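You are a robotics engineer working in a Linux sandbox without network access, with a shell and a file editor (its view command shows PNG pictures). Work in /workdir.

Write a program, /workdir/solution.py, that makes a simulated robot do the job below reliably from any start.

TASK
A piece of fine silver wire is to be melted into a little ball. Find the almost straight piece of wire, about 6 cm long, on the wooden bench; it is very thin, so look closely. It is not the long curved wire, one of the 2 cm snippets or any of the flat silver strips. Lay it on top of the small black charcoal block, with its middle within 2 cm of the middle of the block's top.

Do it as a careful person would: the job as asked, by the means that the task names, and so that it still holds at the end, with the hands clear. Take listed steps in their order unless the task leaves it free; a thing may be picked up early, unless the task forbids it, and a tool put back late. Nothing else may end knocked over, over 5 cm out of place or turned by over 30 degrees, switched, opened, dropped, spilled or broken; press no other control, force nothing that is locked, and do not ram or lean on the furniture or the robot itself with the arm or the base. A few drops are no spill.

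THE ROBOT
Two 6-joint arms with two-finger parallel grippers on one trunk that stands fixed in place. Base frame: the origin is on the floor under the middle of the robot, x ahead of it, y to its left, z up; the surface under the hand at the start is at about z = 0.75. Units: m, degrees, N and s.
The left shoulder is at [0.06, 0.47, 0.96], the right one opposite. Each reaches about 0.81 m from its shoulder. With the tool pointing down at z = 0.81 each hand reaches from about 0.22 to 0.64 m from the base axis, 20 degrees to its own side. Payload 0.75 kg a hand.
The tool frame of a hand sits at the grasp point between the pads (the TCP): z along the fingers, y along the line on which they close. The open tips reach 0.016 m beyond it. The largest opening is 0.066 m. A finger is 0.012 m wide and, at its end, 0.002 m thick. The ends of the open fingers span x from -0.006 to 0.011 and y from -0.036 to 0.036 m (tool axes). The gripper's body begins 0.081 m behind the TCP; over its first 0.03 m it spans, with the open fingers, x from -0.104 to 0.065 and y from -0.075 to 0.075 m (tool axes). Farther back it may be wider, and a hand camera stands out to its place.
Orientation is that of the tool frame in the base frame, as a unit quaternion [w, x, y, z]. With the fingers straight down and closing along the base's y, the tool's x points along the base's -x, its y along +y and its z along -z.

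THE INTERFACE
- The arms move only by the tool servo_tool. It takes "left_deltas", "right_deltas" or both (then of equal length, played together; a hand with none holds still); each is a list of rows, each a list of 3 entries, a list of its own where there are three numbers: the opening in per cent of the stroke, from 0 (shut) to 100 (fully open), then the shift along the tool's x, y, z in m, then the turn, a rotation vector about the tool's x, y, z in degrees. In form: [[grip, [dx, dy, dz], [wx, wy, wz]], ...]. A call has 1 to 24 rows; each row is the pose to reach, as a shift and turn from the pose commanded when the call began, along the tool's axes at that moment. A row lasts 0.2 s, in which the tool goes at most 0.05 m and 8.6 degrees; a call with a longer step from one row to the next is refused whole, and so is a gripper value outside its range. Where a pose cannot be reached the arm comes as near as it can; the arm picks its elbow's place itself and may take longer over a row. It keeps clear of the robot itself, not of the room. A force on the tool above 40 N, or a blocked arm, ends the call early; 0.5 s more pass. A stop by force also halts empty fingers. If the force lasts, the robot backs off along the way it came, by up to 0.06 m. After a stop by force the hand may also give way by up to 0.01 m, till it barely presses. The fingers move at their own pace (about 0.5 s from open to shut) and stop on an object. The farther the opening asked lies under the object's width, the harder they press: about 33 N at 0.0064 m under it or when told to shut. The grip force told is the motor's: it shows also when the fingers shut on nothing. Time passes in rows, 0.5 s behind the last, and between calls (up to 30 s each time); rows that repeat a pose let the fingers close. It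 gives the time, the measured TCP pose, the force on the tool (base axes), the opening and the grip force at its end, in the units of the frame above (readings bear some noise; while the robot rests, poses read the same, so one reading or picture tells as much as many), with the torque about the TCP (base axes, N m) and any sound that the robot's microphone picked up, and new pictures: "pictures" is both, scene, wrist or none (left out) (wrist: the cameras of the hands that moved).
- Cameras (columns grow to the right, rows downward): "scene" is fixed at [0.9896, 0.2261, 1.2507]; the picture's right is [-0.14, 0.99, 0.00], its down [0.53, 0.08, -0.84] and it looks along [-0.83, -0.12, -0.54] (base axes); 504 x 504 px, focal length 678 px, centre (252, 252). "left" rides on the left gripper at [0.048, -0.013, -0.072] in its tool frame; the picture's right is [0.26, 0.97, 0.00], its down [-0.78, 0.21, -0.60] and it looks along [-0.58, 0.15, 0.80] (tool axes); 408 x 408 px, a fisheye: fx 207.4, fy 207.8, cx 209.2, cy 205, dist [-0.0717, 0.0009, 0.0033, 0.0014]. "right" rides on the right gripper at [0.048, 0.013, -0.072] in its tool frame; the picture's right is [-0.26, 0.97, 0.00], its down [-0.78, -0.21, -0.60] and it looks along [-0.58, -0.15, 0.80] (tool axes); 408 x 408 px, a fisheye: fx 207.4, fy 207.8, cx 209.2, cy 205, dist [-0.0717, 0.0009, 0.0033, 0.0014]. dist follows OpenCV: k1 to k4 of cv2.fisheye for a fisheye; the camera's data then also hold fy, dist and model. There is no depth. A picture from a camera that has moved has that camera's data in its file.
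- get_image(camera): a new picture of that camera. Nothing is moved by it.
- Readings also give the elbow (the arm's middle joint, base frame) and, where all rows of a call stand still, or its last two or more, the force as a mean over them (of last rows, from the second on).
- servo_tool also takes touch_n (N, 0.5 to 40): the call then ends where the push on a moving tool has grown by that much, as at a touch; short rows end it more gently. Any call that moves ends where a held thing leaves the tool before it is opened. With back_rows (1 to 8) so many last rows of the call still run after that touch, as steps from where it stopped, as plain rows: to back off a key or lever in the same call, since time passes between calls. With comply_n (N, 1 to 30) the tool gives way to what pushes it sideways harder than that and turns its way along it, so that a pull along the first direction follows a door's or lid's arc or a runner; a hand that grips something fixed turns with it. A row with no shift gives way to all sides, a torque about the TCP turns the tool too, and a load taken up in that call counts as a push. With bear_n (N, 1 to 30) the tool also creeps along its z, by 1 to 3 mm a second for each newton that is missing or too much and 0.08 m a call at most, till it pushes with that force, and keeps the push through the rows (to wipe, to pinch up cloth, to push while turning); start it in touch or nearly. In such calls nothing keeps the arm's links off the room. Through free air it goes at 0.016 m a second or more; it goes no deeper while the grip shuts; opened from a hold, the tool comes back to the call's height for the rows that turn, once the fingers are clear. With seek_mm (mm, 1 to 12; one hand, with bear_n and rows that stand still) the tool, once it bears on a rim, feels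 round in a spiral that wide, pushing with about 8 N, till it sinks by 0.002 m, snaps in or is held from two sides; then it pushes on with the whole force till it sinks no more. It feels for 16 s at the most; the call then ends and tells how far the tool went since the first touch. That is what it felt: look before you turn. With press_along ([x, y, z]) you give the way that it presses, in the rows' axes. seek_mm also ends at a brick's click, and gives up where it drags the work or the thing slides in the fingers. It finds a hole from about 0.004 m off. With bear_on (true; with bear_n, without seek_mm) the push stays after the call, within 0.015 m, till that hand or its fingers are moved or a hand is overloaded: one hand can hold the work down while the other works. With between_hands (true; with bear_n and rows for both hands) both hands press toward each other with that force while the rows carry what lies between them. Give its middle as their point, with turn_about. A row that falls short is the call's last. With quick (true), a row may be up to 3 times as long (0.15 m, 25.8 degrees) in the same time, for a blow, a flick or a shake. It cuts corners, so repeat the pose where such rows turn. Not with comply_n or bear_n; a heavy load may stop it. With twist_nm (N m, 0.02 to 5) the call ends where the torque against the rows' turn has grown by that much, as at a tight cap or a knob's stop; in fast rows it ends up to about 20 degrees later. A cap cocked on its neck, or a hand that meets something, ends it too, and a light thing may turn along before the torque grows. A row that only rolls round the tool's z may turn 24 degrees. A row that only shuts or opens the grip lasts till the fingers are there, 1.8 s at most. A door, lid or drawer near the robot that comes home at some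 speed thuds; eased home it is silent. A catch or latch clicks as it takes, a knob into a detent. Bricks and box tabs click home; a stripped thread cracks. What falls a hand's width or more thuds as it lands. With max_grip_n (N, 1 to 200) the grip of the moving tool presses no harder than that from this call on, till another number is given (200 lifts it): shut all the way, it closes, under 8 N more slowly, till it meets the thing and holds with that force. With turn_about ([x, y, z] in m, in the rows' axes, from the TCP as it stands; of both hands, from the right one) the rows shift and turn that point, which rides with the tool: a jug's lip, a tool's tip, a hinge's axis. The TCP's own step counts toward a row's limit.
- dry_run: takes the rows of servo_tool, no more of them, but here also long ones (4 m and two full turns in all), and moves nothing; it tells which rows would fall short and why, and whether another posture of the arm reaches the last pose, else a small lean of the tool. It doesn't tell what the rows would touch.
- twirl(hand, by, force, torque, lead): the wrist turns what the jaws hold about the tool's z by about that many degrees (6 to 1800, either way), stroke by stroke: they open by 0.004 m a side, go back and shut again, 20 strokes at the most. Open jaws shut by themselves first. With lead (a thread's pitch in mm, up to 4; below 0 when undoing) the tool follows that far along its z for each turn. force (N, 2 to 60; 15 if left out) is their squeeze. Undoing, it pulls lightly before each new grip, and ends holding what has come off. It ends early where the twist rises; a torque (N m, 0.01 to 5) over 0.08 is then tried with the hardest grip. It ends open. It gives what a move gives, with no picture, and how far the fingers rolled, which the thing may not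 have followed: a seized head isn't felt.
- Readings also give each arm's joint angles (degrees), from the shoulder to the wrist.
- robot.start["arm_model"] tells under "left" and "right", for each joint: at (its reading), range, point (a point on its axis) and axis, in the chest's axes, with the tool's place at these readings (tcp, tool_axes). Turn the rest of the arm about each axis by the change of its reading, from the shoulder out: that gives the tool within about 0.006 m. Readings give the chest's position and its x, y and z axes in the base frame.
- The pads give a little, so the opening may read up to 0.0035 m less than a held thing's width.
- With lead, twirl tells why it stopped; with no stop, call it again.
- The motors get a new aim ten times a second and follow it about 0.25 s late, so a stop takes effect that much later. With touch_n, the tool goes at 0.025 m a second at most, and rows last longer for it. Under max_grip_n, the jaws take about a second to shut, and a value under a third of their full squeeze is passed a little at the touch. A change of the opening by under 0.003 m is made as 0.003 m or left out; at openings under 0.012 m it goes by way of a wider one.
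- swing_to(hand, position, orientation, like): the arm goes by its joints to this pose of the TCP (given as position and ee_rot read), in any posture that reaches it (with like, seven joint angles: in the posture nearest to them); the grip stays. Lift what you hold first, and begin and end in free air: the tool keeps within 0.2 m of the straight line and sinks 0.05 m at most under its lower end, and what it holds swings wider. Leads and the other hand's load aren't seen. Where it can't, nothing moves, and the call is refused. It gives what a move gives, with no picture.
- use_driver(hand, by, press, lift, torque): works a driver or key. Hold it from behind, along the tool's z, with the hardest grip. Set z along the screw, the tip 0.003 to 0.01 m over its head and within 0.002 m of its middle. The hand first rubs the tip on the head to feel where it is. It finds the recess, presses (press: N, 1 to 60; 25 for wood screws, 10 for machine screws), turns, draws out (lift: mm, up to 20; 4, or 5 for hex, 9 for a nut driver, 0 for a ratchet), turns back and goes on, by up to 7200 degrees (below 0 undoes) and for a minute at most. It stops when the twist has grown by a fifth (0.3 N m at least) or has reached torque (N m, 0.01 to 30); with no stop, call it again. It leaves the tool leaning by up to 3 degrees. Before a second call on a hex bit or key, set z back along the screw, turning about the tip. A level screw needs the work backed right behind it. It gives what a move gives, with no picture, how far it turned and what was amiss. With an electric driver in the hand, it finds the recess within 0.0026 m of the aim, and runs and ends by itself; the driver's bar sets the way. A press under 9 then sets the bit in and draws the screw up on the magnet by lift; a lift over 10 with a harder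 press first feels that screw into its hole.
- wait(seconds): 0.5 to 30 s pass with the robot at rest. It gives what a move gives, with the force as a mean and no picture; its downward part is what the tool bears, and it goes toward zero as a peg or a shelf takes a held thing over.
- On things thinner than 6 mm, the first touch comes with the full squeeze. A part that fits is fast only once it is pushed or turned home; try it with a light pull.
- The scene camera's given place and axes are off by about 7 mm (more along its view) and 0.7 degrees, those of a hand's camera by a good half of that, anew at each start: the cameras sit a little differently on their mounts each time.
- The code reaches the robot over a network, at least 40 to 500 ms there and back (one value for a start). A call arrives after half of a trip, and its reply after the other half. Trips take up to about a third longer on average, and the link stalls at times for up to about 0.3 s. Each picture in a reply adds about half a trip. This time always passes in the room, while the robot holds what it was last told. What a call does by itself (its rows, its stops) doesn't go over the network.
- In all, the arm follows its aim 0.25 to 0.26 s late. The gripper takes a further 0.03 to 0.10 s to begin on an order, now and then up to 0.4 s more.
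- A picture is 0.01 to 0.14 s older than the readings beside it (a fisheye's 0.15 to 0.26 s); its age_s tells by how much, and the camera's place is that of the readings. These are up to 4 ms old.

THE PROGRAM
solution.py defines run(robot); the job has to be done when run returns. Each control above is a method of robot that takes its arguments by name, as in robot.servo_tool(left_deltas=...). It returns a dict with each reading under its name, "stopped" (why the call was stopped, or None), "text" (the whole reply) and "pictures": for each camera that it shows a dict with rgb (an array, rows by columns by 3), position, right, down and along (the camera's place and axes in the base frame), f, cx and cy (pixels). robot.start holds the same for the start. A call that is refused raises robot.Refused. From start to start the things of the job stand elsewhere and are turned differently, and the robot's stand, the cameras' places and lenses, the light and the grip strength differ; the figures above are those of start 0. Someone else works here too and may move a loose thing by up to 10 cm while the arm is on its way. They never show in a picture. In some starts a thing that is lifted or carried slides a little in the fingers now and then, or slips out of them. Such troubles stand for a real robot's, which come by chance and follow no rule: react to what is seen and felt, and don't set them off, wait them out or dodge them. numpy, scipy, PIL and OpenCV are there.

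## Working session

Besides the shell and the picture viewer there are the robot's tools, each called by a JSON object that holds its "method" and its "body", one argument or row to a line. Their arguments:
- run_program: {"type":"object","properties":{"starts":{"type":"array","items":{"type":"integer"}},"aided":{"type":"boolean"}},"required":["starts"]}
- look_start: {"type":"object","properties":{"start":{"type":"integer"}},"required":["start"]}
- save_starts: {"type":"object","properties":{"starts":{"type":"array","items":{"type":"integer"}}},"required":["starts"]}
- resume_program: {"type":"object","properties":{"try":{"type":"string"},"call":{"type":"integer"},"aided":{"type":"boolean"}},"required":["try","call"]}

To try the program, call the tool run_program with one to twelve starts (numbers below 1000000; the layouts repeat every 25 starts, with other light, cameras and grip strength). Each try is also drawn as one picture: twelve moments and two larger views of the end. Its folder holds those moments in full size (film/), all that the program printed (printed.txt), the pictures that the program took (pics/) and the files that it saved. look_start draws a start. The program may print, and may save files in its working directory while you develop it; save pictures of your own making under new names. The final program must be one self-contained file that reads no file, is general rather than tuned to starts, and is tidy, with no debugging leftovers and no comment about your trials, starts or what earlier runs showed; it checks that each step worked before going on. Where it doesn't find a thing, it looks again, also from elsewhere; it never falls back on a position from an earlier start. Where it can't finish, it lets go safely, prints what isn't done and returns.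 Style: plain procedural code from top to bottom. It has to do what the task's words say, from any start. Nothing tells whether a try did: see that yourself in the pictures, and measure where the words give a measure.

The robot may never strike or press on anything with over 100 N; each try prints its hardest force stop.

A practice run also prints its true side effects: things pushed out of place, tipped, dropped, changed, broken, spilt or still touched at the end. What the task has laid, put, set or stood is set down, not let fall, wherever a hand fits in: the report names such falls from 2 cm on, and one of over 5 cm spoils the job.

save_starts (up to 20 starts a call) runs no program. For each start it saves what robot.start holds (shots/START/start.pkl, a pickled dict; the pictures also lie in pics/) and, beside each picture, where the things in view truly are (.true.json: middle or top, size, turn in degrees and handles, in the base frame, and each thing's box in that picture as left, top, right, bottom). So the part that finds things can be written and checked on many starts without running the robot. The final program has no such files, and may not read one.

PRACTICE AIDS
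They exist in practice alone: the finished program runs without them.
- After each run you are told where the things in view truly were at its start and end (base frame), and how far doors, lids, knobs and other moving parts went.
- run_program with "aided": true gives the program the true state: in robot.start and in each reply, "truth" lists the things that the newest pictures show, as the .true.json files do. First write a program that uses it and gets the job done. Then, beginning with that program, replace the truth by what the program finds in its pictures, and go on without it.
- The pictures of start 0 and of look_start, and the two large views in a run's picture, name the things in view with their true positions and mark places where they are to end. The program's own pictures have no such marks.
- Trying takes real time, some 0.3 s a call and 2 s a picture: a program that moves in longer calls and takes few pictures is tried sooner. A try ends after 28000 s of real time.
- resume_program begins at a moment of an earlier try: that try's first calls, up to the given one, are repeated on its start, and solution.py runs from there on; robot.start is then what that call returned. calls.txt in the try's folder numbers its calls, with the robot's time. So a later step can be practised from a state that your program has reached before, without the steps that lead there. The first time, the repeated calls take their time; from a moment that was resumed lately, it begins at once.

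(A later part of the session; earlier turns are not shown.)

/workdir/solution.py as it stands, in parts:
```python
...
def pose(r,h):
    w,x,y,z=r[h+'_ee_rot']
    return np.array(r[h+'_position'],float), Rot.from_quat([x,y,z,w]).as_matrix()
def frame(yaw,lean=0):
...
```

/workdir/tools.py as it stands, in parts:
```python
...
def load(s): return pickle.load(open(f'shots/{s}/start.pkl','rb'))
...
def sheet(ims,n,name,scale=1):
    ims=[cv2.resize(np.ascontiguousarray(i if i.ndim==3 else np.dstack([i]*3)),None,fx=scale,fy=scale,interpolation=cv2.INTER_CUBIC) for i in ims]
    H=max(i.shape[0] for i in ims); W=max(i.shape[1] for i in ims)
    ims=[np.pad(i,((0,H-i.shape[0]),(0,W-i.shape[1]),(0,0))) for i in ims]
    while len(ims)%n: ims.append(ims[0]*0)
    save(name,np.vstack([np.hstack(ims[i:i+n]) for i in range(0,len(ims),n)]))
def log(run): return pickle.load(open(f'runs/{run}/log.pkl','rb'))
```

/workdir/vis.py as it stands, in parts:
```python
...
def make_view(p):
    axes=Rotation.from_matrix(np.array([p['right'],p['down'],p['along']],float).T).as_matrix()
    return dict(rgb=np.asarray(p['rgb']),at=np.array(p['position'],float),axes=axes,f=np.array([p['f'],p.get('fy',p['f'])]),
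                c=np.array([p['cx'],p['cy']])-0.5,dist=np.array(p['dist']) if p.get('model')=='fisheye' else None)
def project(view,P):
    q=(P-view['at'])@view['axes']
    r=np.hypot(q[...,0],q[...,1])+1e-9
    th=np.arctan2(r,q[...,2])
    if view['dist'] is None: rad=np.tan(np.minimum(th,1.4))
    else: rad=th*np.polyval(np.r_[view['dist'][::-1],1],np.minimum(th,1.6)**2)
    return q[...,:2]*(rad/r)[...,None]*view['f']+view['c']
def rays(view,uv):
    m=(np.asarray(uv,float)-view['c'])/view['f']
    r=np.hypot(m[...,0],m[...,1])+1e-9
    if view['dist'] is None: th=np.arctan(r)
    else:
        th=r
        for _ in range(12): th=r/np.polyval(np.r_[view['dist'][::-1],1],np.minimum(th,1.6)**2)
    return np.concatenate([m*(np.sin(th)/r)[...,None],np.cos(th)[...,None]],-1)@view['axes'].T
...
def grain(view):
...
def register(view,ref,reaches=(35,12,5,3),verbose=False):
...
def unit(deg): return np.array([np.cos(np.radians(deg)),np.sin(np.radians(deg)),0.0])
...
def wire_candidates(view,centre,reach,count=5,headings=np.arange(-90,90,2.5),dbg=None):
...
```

View /workdir/tmp/a.png

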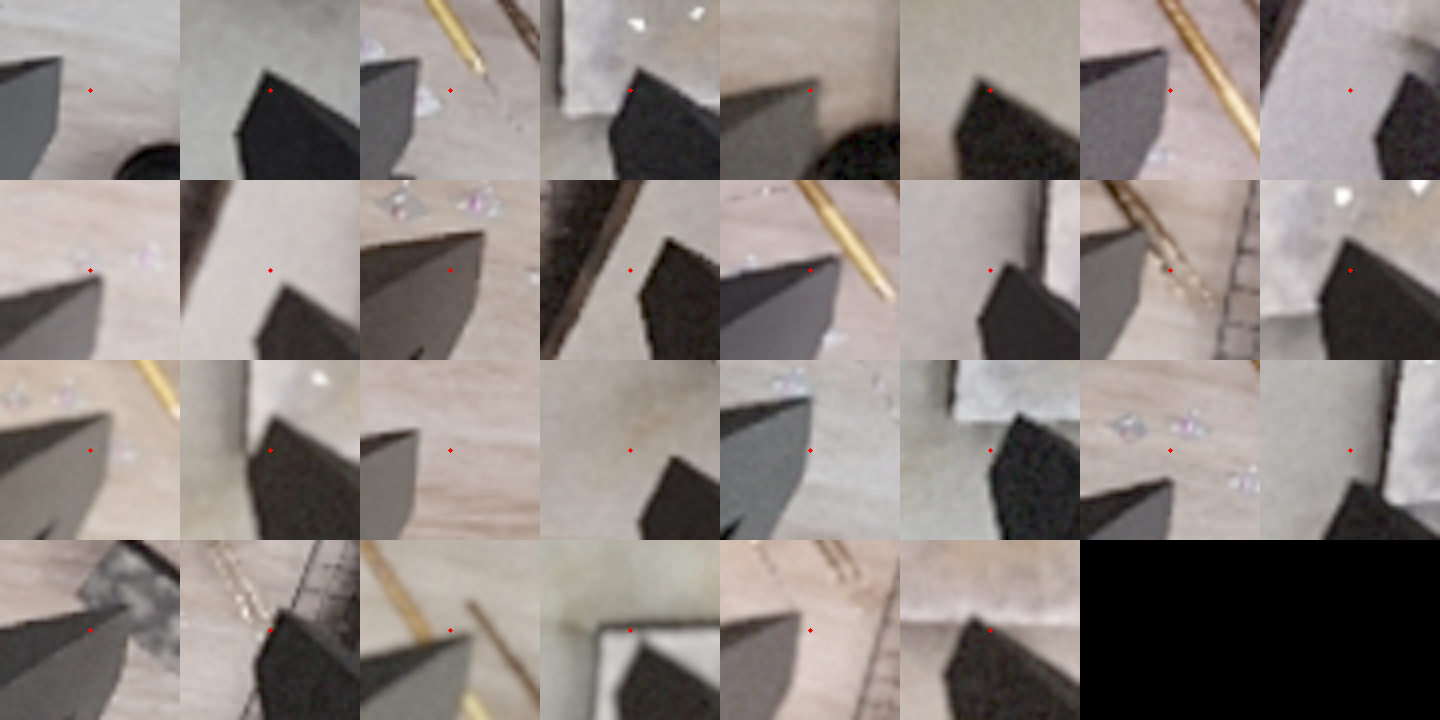

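```bash
cd /workdir; cat > t_tips.py <<'E'
from tools import log,sheet,load
from vis import *
def pose(r,h):
    w,x,y,z=r[h+'_ee_rot']
    return np.array(r[h+'_position'],float), Rotation.from_quat([x,y,z,w]).as_matrix()
def toolview(r,h):
    v=make_view(r['pictures'][h]); p,R=pose(r,h)
    v['at']=R.T@(v['at']-p); v['axes']=R.T@v['axes']; return v
def wedge(lum,c,a1,a2,rad=18):
    # brute force apex and the two edge angles
    best=None
    def edge(ang,sgn):
        d=np.array([np.cos(ang),np.sin(ang)]); n=sgn*np.array([-d[1],d[0]])
        U,V=np.meshgrid(np.arange(-rad,rad+.1,.5)+c[0],np.arange(-rad,rad+.1,.5)+c[1]); out=0
        g=lambda o: cv2.remap(lum,(U+o[0]).astype('f4'),(V+o[1]).astype('f4'),cv2.INTER_LINEAR)
        for t in range(2,14): out=out+g(d*t+n)-g(d*t-n)
        return out/12,U,V
    E1=[(a,edge(np.radians(a),1)) for a in np.arange(a1-16,a1+17,2)]
    E2=[(a,edge(np.radians(a),-1)) for a in np.arange(a2-16,a2+17,2)]
    for x,(e1,U,V) in E1:
        for y,(e2,_,_) in E2:
            s=np.sqrt(np.maximum(e1,0)*np.maximum(e2,0)); i=np.unravel_index(s.argmax(),s.shape)
            if best is None or s[i]>best[0]: best=(s[i],np.array([U[i],V[i]]),x,y)
    return best
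res=[]
for s in range(15):
    r=load(s); v=toolview(r,'left'); lum=v['rgb'].astype('f4').mean(2)/100
    o=[]
    for k,a1,a2 in ((-1,168,95),(1,118,36)):
        c=project(v,np.array([0.007,k*0.033,0.016])); o.append(wedge(lum,c,a1,a2))
    def plane(b,a): 
        n=np.cross(rays(v,b[1]),rays(v,b[1]+12*np.array([np.cos(np.radians(a)),np.sin(np.radians(a))]))); return n/np.linalg.norm(n)
    mir=np.array([1,-1,1])
    outer=np.cross(plane(o[0],o[0][2])*mir,plane(o[1],o[1][3])); outer/=np.linalg.norm(outer)*-np.sign(outer[2])
    end=np.cross(plane(o[0],o[0][3])*mir,plane(o[1],o[1][2])); end/=np.linalg.norm(end)*-np.sign(end[0])
    f=least_squares(lambda x:np.concatenate([project(v,x+[0,k*0.033,0])-b[1] for k,b in zip((-1,1),o)]),[0.007,0,0.016],x_scale=.001)
    print(s,[(round(float(b[0]),2),b[2],b[3]) for b in o].__repr__().replace('np.int64',''),np.round(outer,2),np.round(end,2),np.round(f.x*1000,1),np.round(np.abs(f.fun).max(),1))
    res.append(np.r_[f.x*1000,outer,end])
print(np.round(np.median(res,0),2),np.round(np.std(res,0),2))
L=log('002_start0')
for i in (3,4,5,7):
    r=L[i]; v=toolview(r,'left'); lum=v['rgb'].astype('f4').mean(2)/100; g=r['left_finger_gap']/2
    o=[wedge(lum,project(v,np.array([0.007,k*g,0.016])),a1,a2) for k,a1,a2 in ((-1,168,100),(1,115,38))]
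    print(i,g,[np.round(b[1],1) for b in o],[np.round((lambda d:v['at']+d*(0.016-v['at'][2])/d[2])(rays(v,b[1]))*1000,1) for b in o])
E
python3 t_tips.py
```

```text
0 [(0.97, (172), (93)), (0.99, (114), (28))] [ 0.34 -0.07 -0.94] [-0.9  -0.17 -0.39] [10.5 -3.3 13.5] 1.0
1 [(1.02, (174), (93)), (0.97, (116), (30))] [ 0.18  0.48 -0.86] [-0.97 -0.12 -0.22] [11.8 -3.1 11. ] 0.0
2 [(0.48, (166), (91)), (0.73, (116), (30))] [ 0.31  0.01 -0.95] [-0.89 -0.21 -0.4 ] [ 5.7 -0.1 20.6] 0.4
3 [(0.8, (172), (91)), (0.51, (126), (30))] [ 0.26  0.19 -0.95] [-0.97 -0.04  0.23] [15.   1.4  6.3] 0.8
4 [(0.87, (166), (91)), (0.99, (116), (32))] [ 0.28  0.19 -0.94] [-0.91 -0.2  -0.37] [ 6.1  1.8 15.1] 0.8
5 [(0.92, (172), (95)), (1.06, (116), (30))] [ 0.22  0.28 -0.93] [-0.97 -0.11 -0.19] [11.5  3.4 17.6] 0.0
6 [(0.81, (168), (97)), (0.67, (120), (32))] [ 0.26  0.21 -0.94] [-0.99  0.01  0.16] [ 7.   3.4 19.4] 1.2
7 [(0.5, (166), (89)), (0.89, (116), (30))] [ 0.32 -0.08 -0.94] [-0.79 -0.29 -0.55] [12.  -3.4 14.7] 0.9
8 [(0.7, (170), (93)), (0.83, (112), (36))] [-0.09  0.79 -0.6 ] [-0.84 -0.2  -0.51] [ 9.1  0.9 22.1] 0.0
9 [(0.92, (172), (91)), (0.91, (118), (32))] [ 0.15  0.49 -0.86] [-0.96 -0.17 -0.24] [13.  -1.2  4.4] 0.5
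10 [(0.92, (174), (93)), (0.84, (116), (28))] [ 0.28  0.16 -0.95] [-0.96 -0.15 -0.25] [13.8 -0.1 13.9] 0.5
11 [(0.89, (168), (95)), (0.78, (118), (32))] [ 0.24  0.31 -0.92] [-1.   -0.04 -0.03] [ 3.5  1.4 14. ] 0.8
12 [(0.44, (178), (81)), (0.72, (110), (26))] [ 0.25  0.45 -0.86] [-0.33 -0.38 -0.87] [ 6.9  2.1 21.8] 0.1
13 [(0.49, (168), (97)), (0.88, (118), (28))] [ 0.34  0.01 -0.94] [-1.   -0.    0.06] [ 5.   2.6 17.6] 1.1
14 [(0.89, (172), (91)), (0.76, (114), (32))] [ 0.13  0.53 -0.84] [-0.8  -0.25 -0.54] [ 6.9 -2.5 18.5] 0.0
[ 9.05  0.94 15.08  0.26  0.21 -0.94 -0.96 -0.17 -0.25] [3.45 2.33 5.04 0.11 0.24 0.09 0.16 0.1  0.28]
3 0.033 [array([157.7, 148. ]), array([270.7, 177. ])] [array([ 11. , -26.2,  16. ]), array([10.1, 31. , 16. ])]
4 0.033 [array([136.8, 143.6]), array([270.8, 176.7])] [array([ 11.1, -36.9,  16. ]), array([10.1, 31. , 16. ])]
5 0.0099 [array([184.9, 152.6]), array([226.3, 163.5])] [array([ 11.2, -13.5,  16. ]), array([10.6,  6.8, 16. ])]
7 0.0099 [array([184.7, 152.4]), array([226.3, 163.8])] [array([ 11.3, -13.2,  16. ]), array([10.4,  7.1, 16. ])]
```

```bash
cd /workdir; cat > exp_common.py <<'E'

import pickle
LOG=[]
def read_pose(r,h='left'):
    w,x,y,z=r[h+'_ee_rot']
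    return np.array(r[h+'_position'],float), Rotation.from_quat([x,y,z,w]).as_matrix()
def tool_axes(heading,lean=0,roll=0):
    return Rotation.from_euler('ZXY',[heading,roll,-lean],degrees=True).as_matrix()@np.diag([-1.,1,-1])
def find_tips(r):
    v=make_view(r['pictures']['left']); p,R=read_pose(r)
    v['at']=R.T@(v['at']-p); v['axes']=R.T@v['axes']
    lum=v['rgb'].astype('f4').mean(2); out=[]
    for k,a1,a2 in ((-1,171,93),(1,116,30.5)):
        c=project(v,np.array([0.009,k*0.033,0.015]))
        U,V=np.meshgrid(np.arange(-22,22.1,.5)+c[0],np.arange(-22,22.1,.5)+c[1])
        g=lambda o: cv2.remap(lum,(U+o[0]).astype('f4'),(V+o[1]).astype('f4'),cv2.INTER_LINEAR)
        es=[]
        for a,sgn in ((a1,1),(a2,-1)):
            d=unit(a)[:2]; n=unit(a+90*sgn)[:2]
            es.append(np.maximum(sum(g(d*t+n)-g(d*t-n) for t in range(2,14))/12,0))
        s=np.sqrt(es[0]*es[1]); i=np.unravel_index(s.argmax(),s.shape); out.append((s[i],np.array([U[i],V[i]])))
    f=least_squares(lambda x:np.concatenate([project(v,x+[0,k*0.033,0])-b[1] for k,b in zip((-1,1),out)]),[0.009,0,0.015],x_scale=.001)
    return f.x,np.abs(f.fun).max(),min(o[0] for o in out)
S={}
def send(robot,p,R,grip,h='left',step=0.03,hold=1,n=1,**kw):
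    p0,R0=S['cmd',h]; p=np.array(p,float)
    d=R0.T@(p-p0); w=Rotation.from_matrix(R0.T@R).as_rotvec(degrees=True)
    n=int(max(n,np.ceil(np.linalg.norm(d)/step),np.ceil(np.linalg.norm(w)/7)))
    rows=[[grip,list(d*min(1,(i+1)/n)),list(w*min(1,(i+1)/n))] for i in range(n+hold)]
    r=robot.servo_tool(**{h+'_deltas':rows},**kw)
    S['cmd',h]=(p,R); S['r']=r; LOG.append(r)
    if r['stopped']: print('STOPPED',r['stopped']); S['cmd',h]=read_pose(r,h)
    return r
def tip_now():
    p,R=read_pose(S['r'])
    return p+R@S['tip']+S['shift'],S['twist']@R
def look(tag=''):
    r=S['r']; v=make_view(r['pictures']['left']); p,R=read_pose(r)
    tip=p+R@S['tip']; at=v['at']; axes=v['axes']
    v['at']=tip+S['shift']+S['twist']@(at-tip); v['axes']=S['twist']@axes
    w=register(v,S['ref'],(35,12,5,3) if not S.get('reg') else (14,5,3))
    if w is None: print('no registration'); return v
    S['reg']=True
    S['twist']=w['axes']@axes.T; S['shift']=w['at']+S['twist']@(tip-at)-tip
    r['view']=dict(at=w['at'],axes=w['axes']); r['tag']=tag
    print('look',tag,w['agree'],w['tried'],'shift',np.round(S['shift']*1000,1),'twist',np.round(Rotation.from_matrix(S['twist']).as_rotvec(degrees=True),1),'tip',np.round(tip_now()[0],4))
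    return w
def goto(robot,tip,R,grip,rel=False,**kw):
    Rr=S['twist'].T@R; pr=np.array(tip)-S['shift']-Rr@S['tip']
    if rel:
        p,R1=read_pose(S['r']); pc,Rc=S['cmd','left']
        pr=pc+pr-p; Rr=Rr@R1.T@Rc
    return send(robot,pr,Rr,grip,**kw)
def begin(robot):
    r=robot.start; LOG.append(r); S['r']=r
    for h in ('left','right'): S['cmd',h]=read_pose(r,h)
    S['tip']=np.array([0.009,0,0.015]); S['shift']=np.zeros(3); S['twist']=np.eye(3)
    send(robot,[0.3,-0.38,1.05],tool_axes(0),100,h='right',step=0.045)
    r=send(robot,[0.3,0.45,1.05],tool_axes(0),100,step=0.045,pictures='scene')
    S['scene']=make_view(r['pictures']['scene']); S['ref']=grain(S['scene'])
def truth_of(name):
    for r in LOG[::-1]:
        for t in r.get('truth',[]):
            if t['name']==name: return t
E
cat > exp1.py <<'E'
def run(robot):
    try: trial(robot)
    finally: pickle.dump(LOG,open('log.pkl','wb'))
def trial(robot):
    begin(robot)
    tips=[]
    for p,hd,ln in (([0.45,0.2,0.93],-30,0),([0.42,0.05,0.93],-45,10)):
        r=goto(robot,p,tool_axes(hd,ln),100,hold=3,pictures='wrist'); tips.append(find_tips(r)); print(tips[-1]); look('survey')
    S['tip']=max(tips,key=lambda t:t[2])[0]
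    at=np.array(truth_of('short silver wire')['centre'],float); hd=-66
    for lean in (30,15,0):
        r=goto(robot,[at[0],at[1],0.82],tool_axes(hd,lean),100,hold=3,pictures='wrist'); v=look('hover')
        w=wire_candidates(v,at,0.075,1,hd+np.arange(-20,21,1.))[0]; print(w); at=w['at']; hd=w['heading']
        R=tool_axes(hd,lean)
        r=goto(robot,[at[0],at[1],0.785],R,25,rel=True,hold=3,pictures='wrist'); v=look('low')
        r=goto(robot,[at[0],at[1],0.765],R,25,rel=True,step=0.01,hold=3,pictures='wrist'); v=look('lower')
        r=goto(robot,[at[0],at[1],0.744],R,25,rel=True,step=0.004,hold=3,pictures='both'); v=look('down')
        t,Rt=tip_now(); print('off along/across/up',np.round(1000*np.array([(t-at)@unit(hd),(t-at)@unit(hd+90),t[2]-0.75]),1),'tilt',np.round(Rotation.from_matrix(Rt@R.T).as_rotvec(degrees=True),1),r['left_contact_force'],r['left_position'])
        r=send(robot,*S['cmd','left'],0,hold=4,pictures='wrist'); print('shut',r['left_finger_gap'],r['left_finger_force'],r['left_position'])
        p,Rc=S['cmd','left']
        r=send(robot,p+[0,0,0.06],Rc,0,step=0.01,hold=3,pictures='both'); look('lift'); print('lifted',r['left_finger_gap'],r['left_finger_force'],truth_of('short silver wire'))
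        r=send(robot,p+[0,0,0.003],Rc,0,step=0.006,hold=3)
        r=send(robot,*S['cmd','left'],20,hold=3,pictures='wrist')
        r=send(robot,p+[0,0,0.07],Rc,20,step=0.01,hold=3,pictures='both'); print('released',truth_of('short silver wire'))
E
cat vis.py exp_common.py exp1.py > solution.py
```

```text
(no output)
```

{"method": "run_program", "body": {
  "starts": [0,2],
  "aided": true
}}

```text
start 0: the program ran to its end; ended at 76 s after 31 calls; force stops 1, the hardest at 40 N; side effects: wire short on the floor; wire short was dropped, not set down; picture: runs/004_start0/film.png
truly, at the start (base frame, m): short silver wire middle [0.541, 0.146, 0.75], turned -90.0 degrees; charcoal block middle [0.501, 0.057, 0.76], turned 32.0 degrees; torch igniter button middle [0.585, -0.075, 0.897], slid to -0.0 (shut 0.0, open 0.005); torch gas knob middle [0.585, -0.1, 0.875], turned to 0.0 degrees (shut 0.0, open 120.0); third hand jaw middle [0.58, 0.339, 0.826], turned to -0.0 degrees (shut 0.0, open 10.0); third hand arm middle [0.59, 0.301, 0.818], turned to 0.0 degrees (shut -25.0, open 50.0); third hand swivel middle [0.61, 0.271, 0.818], turned to 0.0 degrees (shut -80.0, open 80.0); butane blowtorch middle [0.585, -0.059, 0.821], turned -90.0 degrees; soldering block middle [0.408, 0.456, 0.786], turned -69.0 degrees; narrow silver ring middle [0.515, -0.18, 0.756], turned -90.0 degrees; brass tweezers arm middle [0.439, 0.227, 0.755], turned to -0.0 degrees (shut 0.0, open 4.0); blackened silver ring middle [0.51, -0.212, 0.757], turned -90.0 degrees; steel bench block middle [0.35, -0.3, 0.76], turned -86.0 degrees; thin silver offcut middle [0.447, 0.086, 0.75], turned -90.0 degrees; brass tweezers middle [0.44, 0.221, 0.755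], turned 46.0 degrees; short silver offcut middle [0.394, 0.228, 0.75], turned -90.0 degrees
truly, at the end (base frame, m): charcoal block middle [0.501, 0.057, 0.76], turned 32.0 degrees; silver star plate middle [0.47, 0.115, 0.75], turned -90.0 degrees; purple stone middle [0.466, 0.143, 0.752], turned -90.0 degrees; silver star plate middle [0.464, 0.144, 0.75], turned -90.0 degrees; pink stone middle [0.489, 0.175, 0.752], turned -90.0 degrees; silver star plate middle [0.486, 0.176, 0.75], turned -90.0 degrees; thin silver offcut middle [0.447, 0.086, 0.75], turned -90.0 degrees; first long silver wire bend middle [0.417, 0.064, 0.75], turned to -0.0 degrees (shut 0.0, open 80.0); soldering pick middle [0.434, 0.177, 0.754], turned 43.0 degrees; long silver wire middle [0.403, 0.096, 0.75], turned -90.0 degrees; brass tweezers middle [0.44, 0.221, 0.755], turned 46.0 degrees; brass tweezers arm middle [0.439, 0.227, 0.755], turned to -0.0 degrees (shut 0.0, open 4.0); third hand swivel middle [0.61, 0.271, 0.818], turned to 0.0 degrees (shut -80.0, open 80.0); butane blowtorch middle [0.585, -0.059, 0.821], turned -90.0 degrees; fourth silver bezel strip bend middle [0.358, 0.141, 0.752], turned to 0.0 degrees (shut 0.0, open 80.0); torch igniter button middle [0.585, -0.075, 0.897], slid to -0.0 (shut 0.0, open 0.005)
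truly, parts that move: torch igniter button slides from 0 (shut) to 5 (open) mm: -0 at the start, -0 to -0 on the way, -0 at the end; torch gas knob turns from 0 (shut) to 120 (open) degrees: 0 at the start, 0 to 0 on the way, 0 at the end; third hand jaw turns from 0 (shut) to 10 (open) degrees: -0 at the start, -0 to -0 on the way, -0 at the end; third hand arm turns from -25 (shut) to 50 (open) degrees: 0 at the start, 0 to 0 on the way, 0 at the end; third hand swivel turns from -80 (shut) to 80 (open) degrees: 0 at the start, 0 to 0 on the way, 0 at the end; brass tweezers arm turns from 0 (shut) to 4 (open) degrees: -0 at the start, -0 to -0 on the way, -0 at the end; fourth silver bezel strip bend turns from 0 (shut) to 80 (open) degrees: 0 at the start, 0 to 0 on the way, 0 at the end; third silver bezel strip bend turns from 0 (shut) to 80 (open) degrees: 0 at the start, 0 to 0 on the way, 0 at the end
hort silver wire', 'centre': [0.54, 0.144, 0.75], 'size': [0.054, 0.024, 0.001], 'yaw': -88.0, 'tilt': 0, 'foot_top_z': [0.75, 0.751]}
released {'name': 'short silver wire', 'centre': [0.54, 0.144, 0.75], 'size': [0.054, 0.024, 0.001], 'yaw': -88.0, 'tilt': 0, 'foot_top_z': [0.75, 0.751]}
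look hover 160 173 shift [-2.4 -9.5 -0.4] twist [-2.1  0.5  3.6] tip [0.5317 0.1419 0.8245]
{'score': 0.42046838998794556, 'at': array([0.46553196, 0.12103587, 0.75      ]), 'heading': np.float64(-84.0), 'side': -1, 'on': 0.5961971879005432, 'beyond': 0.18077445030212402}
look low 88 100 shift [ -2.6 -11.3  -0.8] twist [-1.8  0.5  3.8] tip [0.4622 0.1229 0.767 ]
look lower 75 87 shift [ -2.5 -11.1  -0.4] twist [-1.8  0.6  3.8] tip [0.4635 0.1196 0.7645]
look down 85 96 shift [ -2.5 -11.    0. ] twist [-1.9  0.6  3.8] tip [0.4729 0.1169 0.7651]
off along/across/up [ 4.9  6.9 15.1] tilt [-1.3 -2.  -0.2] [5.3, -3.5, 4.2] [0.4782, 0.1201, 0.7812]
shut 0.0 25.3 [0.4779, 0.1203, 0.7803]
look lift 148 165 shift [ -2.8 -10.8  -0.4] twist [-1.8  0.6  3.7] tip [0.4662 0.121  0.7994]
lifted 0.0 26.1 {'name': 'short silver wire', 'centre': [0.54, 0.144, 0.75], 'size': [0.054, 0.024, 0.001], 'yaw': -88.0, 'tilt': 0, 'foot_top_z': [0.75, 0.751]}
released {'name': 'short silver wire', 'centre': [0.54, 0.144, 0.75], 'size': [0.054, 0.024, 0.001], 'yaw': -88.0, 'tilt': 0, 'foot_top_z': [0.75, 0.751]}
look hover 226 252 shift [ -4.4 -11.4  -2.9] twist [-2.   0.1  3.5] tip [0.4663 0.125  0.8229]
{'score': 0.3997032940387726, 'at': array([0.53887614, 0.10096397, 0.75      ]), 'heading': np.float64(-92.0), 'side': 1, 'on': 0.4606809616088867, 'beyond': 0.0575234591960907}
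look low 132 139 shift [ -4.5 -13.1   6.2] twist [-2.7 -0.7  3.5] tip [0.5232 0.1003 0.7994]
look lower 126 132 shift [ -6.2 -11.5  -1.3] twist [-1.9  0.2  3.2] tip [0.5247 0.1015 0.7925]
look down 113 119 shift [ -5.6 -11.3  -2. ] twist [-2.   0.1  3.4] tip [0.5269 0.1042 0.7826]
off along/across/up [ -2.9 -12.1  32.6] tilt [-0.1 -0.3  0.7] [-6.5, 4.0, 4.4] [0.5346, 0.1032, 0.7976]
shut 0.0 25.5 [0.5344, 0.1043, 0.7932]
look lift 171 180 shift [ -4.8 -11.4  -3.2] twist [-1.8  0.1  3.1] tip [0.521  0.1095 0.8145]
lifted 0.0 25.9 {'name': 'short silver wire', 'centre': [0.54, 0.144, 0.75], 'size': [0.054, 0.024, 0.001], 'yaw': -88.0, 'tilt': 0, 'foot_top_z': [0.75, 0.751]}
released {'name': 'short silver wire', 'centre': [0.54, 0.144, 0.75], 'size': [0.054, 0.024, 0.001], 'yaw': -88.0, 'tilt': 0, 'foot_top_z': [0.75, 0.751]}

start 2: the program ran to its end; ended at 90 s after 31 calls; force stops 2, the hardest at 40 N; side effects: wire short on the floor; wire long bend1 was changed; wire short was dropped, not set down; picture: runs/004_start2/film.png
truly, at the start (base frame, m): short silver wire middle [0.354, 0.12, 0.75], turned -90.0 degrees; charcoal block middle [0.488, 0.017, 0.76], turned -32.0 degrees; third hand jaw middle [0.58, 0.339, 0.826], turned to -0.0 degrees (shut 0.0, open 10.0); third hand arm middle [0.59, 0.301, 0.818], turned to 0.0 degrees (shut -25.0, open 50.0); third hand swivel middle [0.61, 0.271, 0.818], turned to 0.0 degrees (shut -80.0, open 80.0); brass tweezers arm middle [0.439, 0.227, 0.755], turned to -0.0 degrees (shut 0.0, open 4.0); brass tweezers middle [0.44, 0.221, 0.755], turned 46.0 degrees; soldering block middle [0.409, 0.456, 0.786], turned -69.0 degrees; short silver offcut middle [0.394, 0.228, 0.75],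 turned -90.0 degrees; long silver offcut middle [0.38, 0.231, 0.75], turned -90.0 degrees; soldering board middle [0.451, 0.465, 0.771], turned -90.0 degrees; third hand stand middle [0.611, 0.272, 0.781], turned -90.0 degrees; silver star plate middle [0.487, 0.176, 0.75], turned -90.0 degrees; torch igniter button middle [0.585, -0.075, 0.897], slid to -0.0 (shut 0.0, open 0.005); soldering pick middle [0.434, 0.177, 0.754], turned 43.0 degrees; wire rack middle [0.443, 0.476, 0.757], turned -90.0 degrees
truly, at the end (base frame, m): charcoal block middle [0.488, 0.017, 0.76], turned -32.0 degrees; long silver wire middle [0.405, 0.097, 0.75], turned -93.0 degrees; first long silver wire bend middle [0.421, 0.065, 0.75], turned to 10.2 degrees (shut 0.0, open 80.0); thin silver offcut middle [0.447, 0.086, 0.75], turned -90.0 degrees; silver star plate middle [0.47, 0.115, 0.75], turned -90.0 degrees; fourth silver bezel strip bend middle [0.358, 0.141, 0.752], turned to 0.0 degrees (shut 0.0, open 80.0); soldering pick middle [0.434, 0.177, 0.754], turned 43.0 degrees; purple stone middle [0.466, 0.142, 0.752], turned -90.0 degrees; silver star plate middle [0.464, 0.143, 0.75], turned -90.0 degrees; third silver bezel strip bend middle [0.352, 0.154, 0.751], turned to 0.0 degrees (shut 0.0, open 80.0); second silver bezel strip bend middle [0.345, 0.17, 0.75], turned to 0.0 degrees (shut 0.0, open 80.0); pink stone middle [0.489, 0.175, 0.752], turned -90.0 degrees; silver star plate middle [0.487, 0.176, 0.75], turned -90.0 degrees; brass tweezers middle [0.44, 0.221, 0.755], turned 46.0 degrees; first silver bezel strip bend middle [0.336, 0.186, 0.75], turned to 0.0 degrees (shut 0.0, open 80.0); brass tweezers arm middle [0.439, 0.227, 0.755], turned to -0.0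 degrees (shut 0.0, open 4.0)
truly, parts that move: third hand jaw turns from 0 (shut) to 10 (open) degrees: -0 at the start, -0 to -0 on the way, -0 at the end; third hand arm turns from -25 (shut) to 50 (open) degrees: 0 at the start, 0 to 0 on the way, 0 at the end; third hand swivel turns from -80 (shut) to 80 (open) degrees: 0 at the start, 0 to 0 on the way, 0 at the end; brass tweezers arm turns from 0 (shut) to 4 (open) degrees: -0 at the start, -0 to -0 on the way, -0 at the end; torch igniter button slides from 0 (shut) to 5 (open) mm: -0 at the start, -0 to -0 on the way, -0 at the end; fourth silver bezel strip bend turns from 0 (shut) to 80 (open) degrees: 0 at the start, 0 to 0 on the way, 0 at the end; third silver bezel strip bend turns from 0 (shut) to 80 (open) degrees: 0 at the start, 0 to 0 on the way, 0 at the end; torch gas knob turns from 0 (shut) to 120 (open) degrees: 0 at the start, 0 to 0 on the way, 0 at the end
ort silver wire', 'centre': [0.354, 0.12, 0.75], 'size': [0.054, 0.024, 0.001], 'yaw': -90.0, 'tilt': 0, 'foot_top_z': [0.75, 0.751]}
look hover 202 238 shift [-12.7  -0.7   4.6] twist [ 1.4 -7.2 -6.3] tip [0.3516 0.1225 0.8245]
{'score': 0.34502243995666504, 'at': array([0.39046225, 0.11261919, 0.75      ]), 'heading': np.float64(-47.0), 'side': -1, 'on': 0.4599494934082031, 'beyond': 0.12123870849609375}
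look low 155 180 shift [-13.5  -4.8   6.2] twist [ 1.4 -6.7 -7. ] tip [0.3858 0.1104 0.7874]
look lower 120 135 shift [-14.5  -5.6   6.4] twist [ 1.3 -6.8 -7.2] tip [0.3911 0.1096 0.7666]
look down 93 102 shift [-15.8  -6.2   6.3] twist [ 1.3 -6.6 -7.4] tip [0.3927 0.1085 0.7518]
off along/across/up [ 4.5 -1.2  1.8] tilt [-0.8 -0.3 -0.1] [-1.2, 1.0, 21.6] [0.4106, 0.1146, 0.7669]
STOPPED stopped in row 1 (left hand): the force on the tool passed its limit at 40 N (the readings are from after the stop); the commanded pose is now the measured one
shut 0.0 0.1 [0.4148, 0.1179, 0.7668]
look lift 183 213 shift [-13.3  -5.1   6.6] twist [ 1.6 -6.8 -6.9] tip [0.3941 0.1178 0.7971]
lifted 0.0 0.1 {'name': 'short silver wire', 'centre': [0.354, 0.12, 0.75], 'size': [0.054, 0.024, 0.001], 'yaw': -90.0, 'tilt': 0, 'foot_top_z': [0.75, 0.751]}
released {'name': 'short silver wire', 'centre': [0.354, 0.12, 0.75], 'size': [0.054, 0.024, 0.001], 'yaw': -90.0, 'tilt': 0, 'foot_top_z': [0.75, 0.751]}
look hover 219 262 shift [-8.4 -2.   3.7] twist [ 1.6 -7.  -5.8] tip [0.3951 0.117  0.8219]
{'score': 0.2961947023868561, 'at': array([0.40653502, 0.09010995, 0.75      ]), 'heading': np.float64(-67.0), 'side': -1, 'on': 0.4910648465156555, 'beyond': 0.281477689743042}
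look low 189 200 shift [-7.8 -2.7  2.9] twist [ 1.5 -6.9 -5.8] tip [0.4081 0.0886 0.785 ]
look lower 157 172 shift [-8.1 -3.3  3.3] twist [ 1.5 -6.8 -6. ] tip [0.4097 0.0869 0.7687]
look down 139 154 shift [-8.5 -3.4  3.3] twist [ 1.4 -6.8 -6.2] tip [0.4067 0.0887 0.7519]
off along/across/up [ 1.3 -0.4  1.9] tilt [-0.4 -0.3 -0.8] [2.7, -1.4, 17.1] [0.4196, 0.0871, 0.769]
shut 0.0 25.5 [0.4199, 0.0865, 0.7697]
look lift 187 205 shift [-7.2 -2.5  2.7] twist [ 1.6 -6.7 -6. ] tip [0.3984 0.0986 0.7768]
lifted 0.0 25.9 {'name': 'short silver wire', 'centre': [0.354, 0.12, 0.75], 'size': [0.054, 0.024, 0.001], 'yaw': -90.0, 'tilt': 0, 'foot_top_z': [0.75, 0.751]}
released {'name': 'short silver wire', 'centre': [0.354, 0.12, 0.75], 'size': [0.054, 0.024, 0.001], 'yaw': -90.0, 'tilt': 0, 'foot_top_z': [0.75, 0.751]}
```

```bash
cd /workdir; for d in runs/004* runs/005*; do echo $d; cat $d/printed.txt | sed 's/  */ /g' | grep -v '^look \(low\|lift\)' | cut -c1-220; done
```

```text
runs/004_start0
(array([ 0.01127152, -0.00340121, 0.01412298]), np.float64(1.1399436345592449), np.float32(44.66407))
look survey 310 348 shift [-3.1 -6.7 -2.8] twist [-1.9 -0.1 3.3] tip [0.4458 0.1933 0.9274]
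(array([ 0.01163969, -0.00319735, 0.01346147]), np.float64(0.9985260321270459), np.float32(90.31862))
look survey 332 372 shift [-3.7 -6.5 -1.2] twist [-2.6 0.6 3.1] tip [0.4188 0.0508 0.9317]
look hover 130 138 shift [-1.5 -8.2 1.3] twist [-1.9 0.9 3.5] tip [0.5451 0.1431 0.8261]
{'score': 0.8424155712127686, 'at': array([0.53250689, 0.13913581, 0.75 ]), 'heading': np.float64(-67.0), 'side': 1, 'on': 0.9970594644546509, 'beyond': 0.21435952186584473}
look down 54 61 shift [-1.2 -7.6 1.3] twist [-1.9 0.9 3.8] tip [0.5314 0.14 0.7495]
off along/across/up [-1.3 -0.6 -0.5] tilt [0.1 0. 0. ] [-13.0, 10.6, 15.2] [0.5365, 0.1449, 0.7657]
STOPPED stopped in row 1 (left hand): the force on the tool passed its limit at 40 N (the readings are from after the stop); the commanded pose is now the measured one
shut 0.0125 0.1 [0.5354, 0.1418, 0.7656]
lifted 0.0 24.9 {'name': 'short silver wire', 'centre': [0.54, 0.144, 0.75], 'size': [0.054, 0.024, 0.001], 'yaw': -88.0, 'tilt': 0, 'foot_top_z': [0.75, 0.751]}
released {'name': 'short silver wire', 'centre': [0.54, 0.144, 0.75], 'size': [0.054, 0.024, 0.001], 'yaw': -88.0, 'tilt': 0, 'foot_top_z': [0.75, 0.751]}
look hover 160 173 shift [-2.4 -9.5 -0.4] twist [-2.1 0.5 3.6] tip [0.5317 0.1419 0.8245]
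{'score': 0.42046838998794556, 'at': array([0.46553196, 0.12103587, 0.75 ]), 'heading': np.float64(-84.0), 'side': -1, 'on': 0.5961971879005432, 'beyond': 0.18077445030212402}
look down 85 96 shift [ -2.5 -11. 0. ] twist [-1.9 0.6 3.8] tip [0.4729 0.1169 0.7651]
off along/across/up [ 4.9 6.9 15.1] tilt [-1.3 -2. -0.2] [5.3, -3.5, 4.2] [0.4782, 0.1201, 0.7812]
shut 0.0 25.3 [0.4779, 0.1203, 0.7803]
lifted 0.0 26.1 {'name': 'short silver wire', 'centre': [0.54, 0.144, 0.75], 'size': [0.054, 0.024, 0.001], 'yaw': -88.0, 'tilt': 0, 'foot_top_z': [0.75, 0.751]}
released {'name': 'short silver wire', 'centre': [0.54, 0.144, 0.75], 'size': [0.054, 0.024, 0.001], 'yaw': -88.0, 'tilt': 0, 'foot_top_z': [0.75, 0.751]}
look hover 226 252 shift [ -4.4 -11.4 -2.9] twist [-2. 0.1 3.5] tip [0.4663 0.125 0.8229]
{'score': 0.3997032940387726, 'at': array([0.53887614, 0.10096397, 0.75 ]), 'heading': np.float64(-92.0), 'side': 1, 'on': 0.4606809616088867, 'beyond': 0.0575234591960907}
look down 113 119 shift [ -5.6 -11.3 -2. ] twist [-2. 0.1 3.4] tip [0.5269 0.1042 0.7826]
off along/across/up [ -2.9 -12.1 32.6] tilt [-0.1 -0.3 0.7] [-6.5, 4.0, 4.4] [0.5346, 0.1032, 0.7976]
shut 0.0 25.5 [0.5344, 0.1043, 0.7932]
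lifted 0.0 25.9 {'name': 'short silver wire', 'centre': [0.54, 0.144, 0.75], 'size': [0.054, 0.024, 0.001], 'yaw': -88.0, 'tilt': 0, 'foot_top_z': [0.75, 0.751]}
released {'name': 'short silver wire', 'centre': [0.54, 0.144, 0.75], 'size': [0.054, 0.024, 0.001], 'yaw': -88.0, 'tilt': 0, 'foot_top_z': [0.75, 0.751]}
runs/004_start2
(array([0.00538884, 0.00052239, 0.02087758]), np.float64(1.076880302488803), np.float32(20.813358))
look survey 236 281 shift [-6.8 -1.4 8.5] twist [ 3.2 -6.6 -5. ] tip [0.4433 0.2001 0.9414]
(array([0.00607975, 0.00085578, 0.02054684]), np.float64(0.1485933493038658), np.float32(51.116074))
look survey 314 352 shift [-11.1 -3.6 5.8] twist [ 1.7 -7.8 -3.8] tip [0.4191 0.051 0.9292]
look hover 159 188 shift [-17.4 2.7 3. ] twist [ 2.2 -7.4 -6.3] tip [0.3484 0.1286 0.8077]
{'score': 0.6863922476768494, 'at': array([0.3452148 , 0.12375103, 0.75 ]), 'heading': np.float64(-66.0), 'side': 1, 'on': 0.824550986289978, 'beyond': 0.18217074871063232}
STOPPED stopped in row 7 (left hand): the force on the tool passed its limit at 40 N (the readings are from after the stop); the commanded pose is now the measured one
look down 13 20 shift [-21.2 0.1 2.4] twist [ 5.3 -5.5 -4.2] tip [0.3439 0.1184 0.7539]
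off along/across/up [ 4.4 -3.4 3.9] tilt [1.6 1.3 2.3] [-0.1, 0.3, -0.3] [0.3643, 0.1236, 0.7722]
shut 0.0 25.5 [0.3642, 0.124, 0.7721]
lifted 0.0 25.1 {'name': 'short silver wire', 'centre': [0.354, 0.12, 0.75], 'size': [0.054, 0.024, 0.001], 'yaw': -90.0, 'tilt': 0, 'foot_top_z': [0.75, 0.751]}
released {'name': 'short silver wire', 'centre': [0.354, 0.12, 0.75], 'size': [0.054, 0.024, 0.001], 'yaw': -90.0, 'tilt': 0, 'foot_top_z': [0.75, 0.751]}
look hover 202 238 shift [-12.7 -0.7 4.6] twist [ 1.4 -7.2 -6.3] tip [0.3516 0.1225 0.8245]
{'score': 0.34502243995666504, 'at': array([0.39046225, 0.11261919, 0.75 ]), 'heading': np.float64(-47.0), 'side': -1, 'on': 0.4599494934082031, 'beyond': 0.12123870849609375}
look down 93 102 shift [-15.8 -6.2 6.3] twist [ 1.3 -6.6 -7.4] tip [0.3927 0.1085 0.7518]
off along/across/up [ 4.5 -1.2 1.8] tilt [-0.8 -0.3 -0.1] [-1.2, 1.0, 21.6] [0.4106, 0.1146, 0.7669]
STOPPED stopped in row 1 (left hand): the force on the tool passed its limit at 40 N (the readings are from after the stop); the commanded pose is now the measured one
shut 0.0 0.1 [0.4148, 0.1179, 0.7668]
lifted 0.0 0.1 {'name': 'short silver wire', 'centre': [0.354, 0.12, 0.75], 'size': [0.054, 0.024, 0.001], 'yaw': -90.0, 'tilt': 0, 'foot_top_z': [0.75, 0.751]}
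released {'name': 'short silver wire', 'centre': [0.354, 0.12, 0.75], 'size': [0.054, 0.024, 0.001], 'yaw': -90.0, 'tilt': 0, 'foot_top_z': [0.75, 0.751]}
look hover 219 262 shift [-8.4 -2. 3.7] twist [ 1.6 -7. -5.8] tip [0.3951 0.117 0.8219]
{'score': 0.2961947023868561, 'at': array([0.40653502, 0.09010995, 0.75 ]), 'heading': np.float64(-67.0), 'side': -1, 'on': 0.4910648465156555, 'beyond': 0.281477689743042}
look down 139 154 shift [-8.5 -3.4 3.3] twist [ 1.4 -6.8 -6.2] tip [0.4067 0.0887 0.7519]
off along/across/up [ 1.3 -0.4 1.9] tilt [-0.4 -0.3 -0.8] [2.7, -1.4, 17.1] [0.4196, 0.0871, 0.769]
shut 0.0 25.5 [0.4199, 0.0865, 0.7697]
lifted 0.0 25.9 {'name': 'short silver wire', 'centre': [0.354, 0.12, 0.75], 'size': [0.054, 0.024, 0.001], 'yaw': -90.0, 'tilt': 0, 'foot_top_z': [0.75, 0.751]}
released {'name': 'short silver wire', 'centre': [0.354, 0.12, 0.75], 'size': [0.054, 0.024, 0.001], 'yaw': -90.0, 'tilt': 0, 'foot_top_z': [0.75, 0.751]}
runs/005*cat: 'runs/005*/printed.txt': No such file or directory
```

```bash
cd /workdir; python3 -c "
from tools import *
ims=[]
for run in ('004_start0','004_start2'):
    L=log(run)
    for i in range(5,13):
        r=L[i]; print(i,r['clock'],r.get('tag'),r['left_position'],r['left_contact_force'],r['left_finger_gap'],r['left_finger_force'],r['left_joint angles'],[ (t['centre'],t['yaw']) for t in r['truth'] if t['name']=='short silver wire'],list(r['pictures']))
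    ims+=[L[i]['pictures']['left']['rgb'][:280,40:370] for i in (7,8,9,10)]
sheet(ims,4,'tmp/a.png',1.3)
sheet([log(r)[8]['pictures']['scene']['rgb'] for r in ('004_start0','004_start2')],2,'tmp/b.png',1.5)
"
```

```text
5 14.2 hover [0.5506, 0.1485, 0.8423] [-7.0, 2.9, 3.8] 0.066 0.0 [27.6, 40.6, 0.0, 75.0, 24.4, 44.6, -56.7] [([0.541, 0.146, 0.75], -90.0)] ['left']
6 16.7 low [0.5403, 0.1445, 0.805] [4.9, -1.8, 5.0] 0.0167 0.0 [28.1, 42.8, 0.0, 79.4, 29.4, 38.1, -62.8] [([0.541, 0.146, 0.75], -90.0)] ['left']
7 19.0 lower [0.5373, 0.1454, 0.7819] [4.3, -0.7, 6.6] 0.0167 0.1 [28.2, 45.2, 0.0, 79.8, 30.9, 36.4, -65.2] [([0.541, 0.146, 0.75], -90.0)] ['left']
8 21.9 down [0.5365, 0.1449, 0.7657] [-13.0, 10.6, 15.2] 0.0174 1.9 [28.2, 47.0, 0.0, 79.8, 32.3, 34.9, -66.9] [([0.541, 0.146, 0.75], -90.0)] ['scene', 'left']
9 23.2 None [0.5354, 0.1418, 0.7656] [-0.7, -0.8, 2.0] 0.0125 0.1 [28.5, 47.1, 0.0, 79.8, 32.9, 34.6, -66.3] [([0.54, 0.144, 0.75], -88.0)] ['left']
10 25.7 lift [0.5311, 0.146, 0.8087] [5.1, -3.2, -8.4] 0.0 24.9 [28.4, 41.8, 0.0, 79.8, 27.8, 40.6, -61.0] [] ['scene', 'left']
11 29.4 None [0.5379, 0.1424, 0.7764] [0.3, -1.0, 3.8] 0.0 24.8 [28.4, 45.9, 0.0, 79.9, 32.0, 35.1, -66.4] [] []
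12 31.1 None [0.5379, 0.1427, 0.7759] [-4.4, 0.6, 4.4] 0.013 0.1 [28.4, 45.9, 0.0, 79.9, 32.1, 35.1, -66.6] [] ['left']
5 15.3 hover [0.3658, 0.1303, 0.8257] [12.0, -10.6, -7.7] 0.0659 0.0 [41.1, 22.0, 0.0, 113.4, 37.9, 26.5, -50.6] [([0.354, 0.12, 0.75], -90.0)] ['left']
6 17.8 low [0.3672, 0.1236, 0.82] [3.8, -1.4, 5.3] 0.017 0.1 [42.2, 22.5, 0.0, 115.8, 47.6, 19.9, -58.1] [([0.354, 0.12, 0.75], -90.0)] ['left']
7 20.7 lower [0.3619, 0.1262, 0.7806] [-4.2, 2.7, 6.3] 0.017 0.1 [42.3, 28.1, 0.0, 116.0, 57.2, 17.8, -67.8] [([0.354, 0.12, 0.75], -90.0)] ['left']
8 23.4 down [0.3643, 0.1236, 0.7722] [-0.1, 0.3, -0.3] 0.017 0.6 [42.1, 29.7, 0.0, 115.9, 65.3, 16.8, -76.1] [([0.354, 0.12, 0.75], -90.0)] ['scene', 'left']
9 26.0 None [0.3642, 0.124, 0.7721] [0.5, -0.7, -1.4] 0.0 25.5 [42.1, 29.7, 0.0, 115.9, 64.7, 16.8, -75.6] [] ['left']
10 29.0 lift [0.3613, 0.1272, 0.8194] [1.4, -2.6, -9.8] 0.0 25.1 [42.1, 22.1, 0.0, 115.9, 44.4, 22.0, -53.9] [] ['scene', 'left']
11 33.1 None [0.3661, 0.1216, 0.7819] [-1.4, 1.0, 5.2] 0.0 25.8 [42.1, 28.4, 0.0, 115.9, 64.5, 17.2, -75.0] [] []
12 35.0 None [0.366, 0.1218, 0.7815] [-1.0, 1.4, 3.9] 0.0131 0.0 [42.1, 28.5, 0.0, 116.0, 64.5, 17.2, -75.0] [] ['left']
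```

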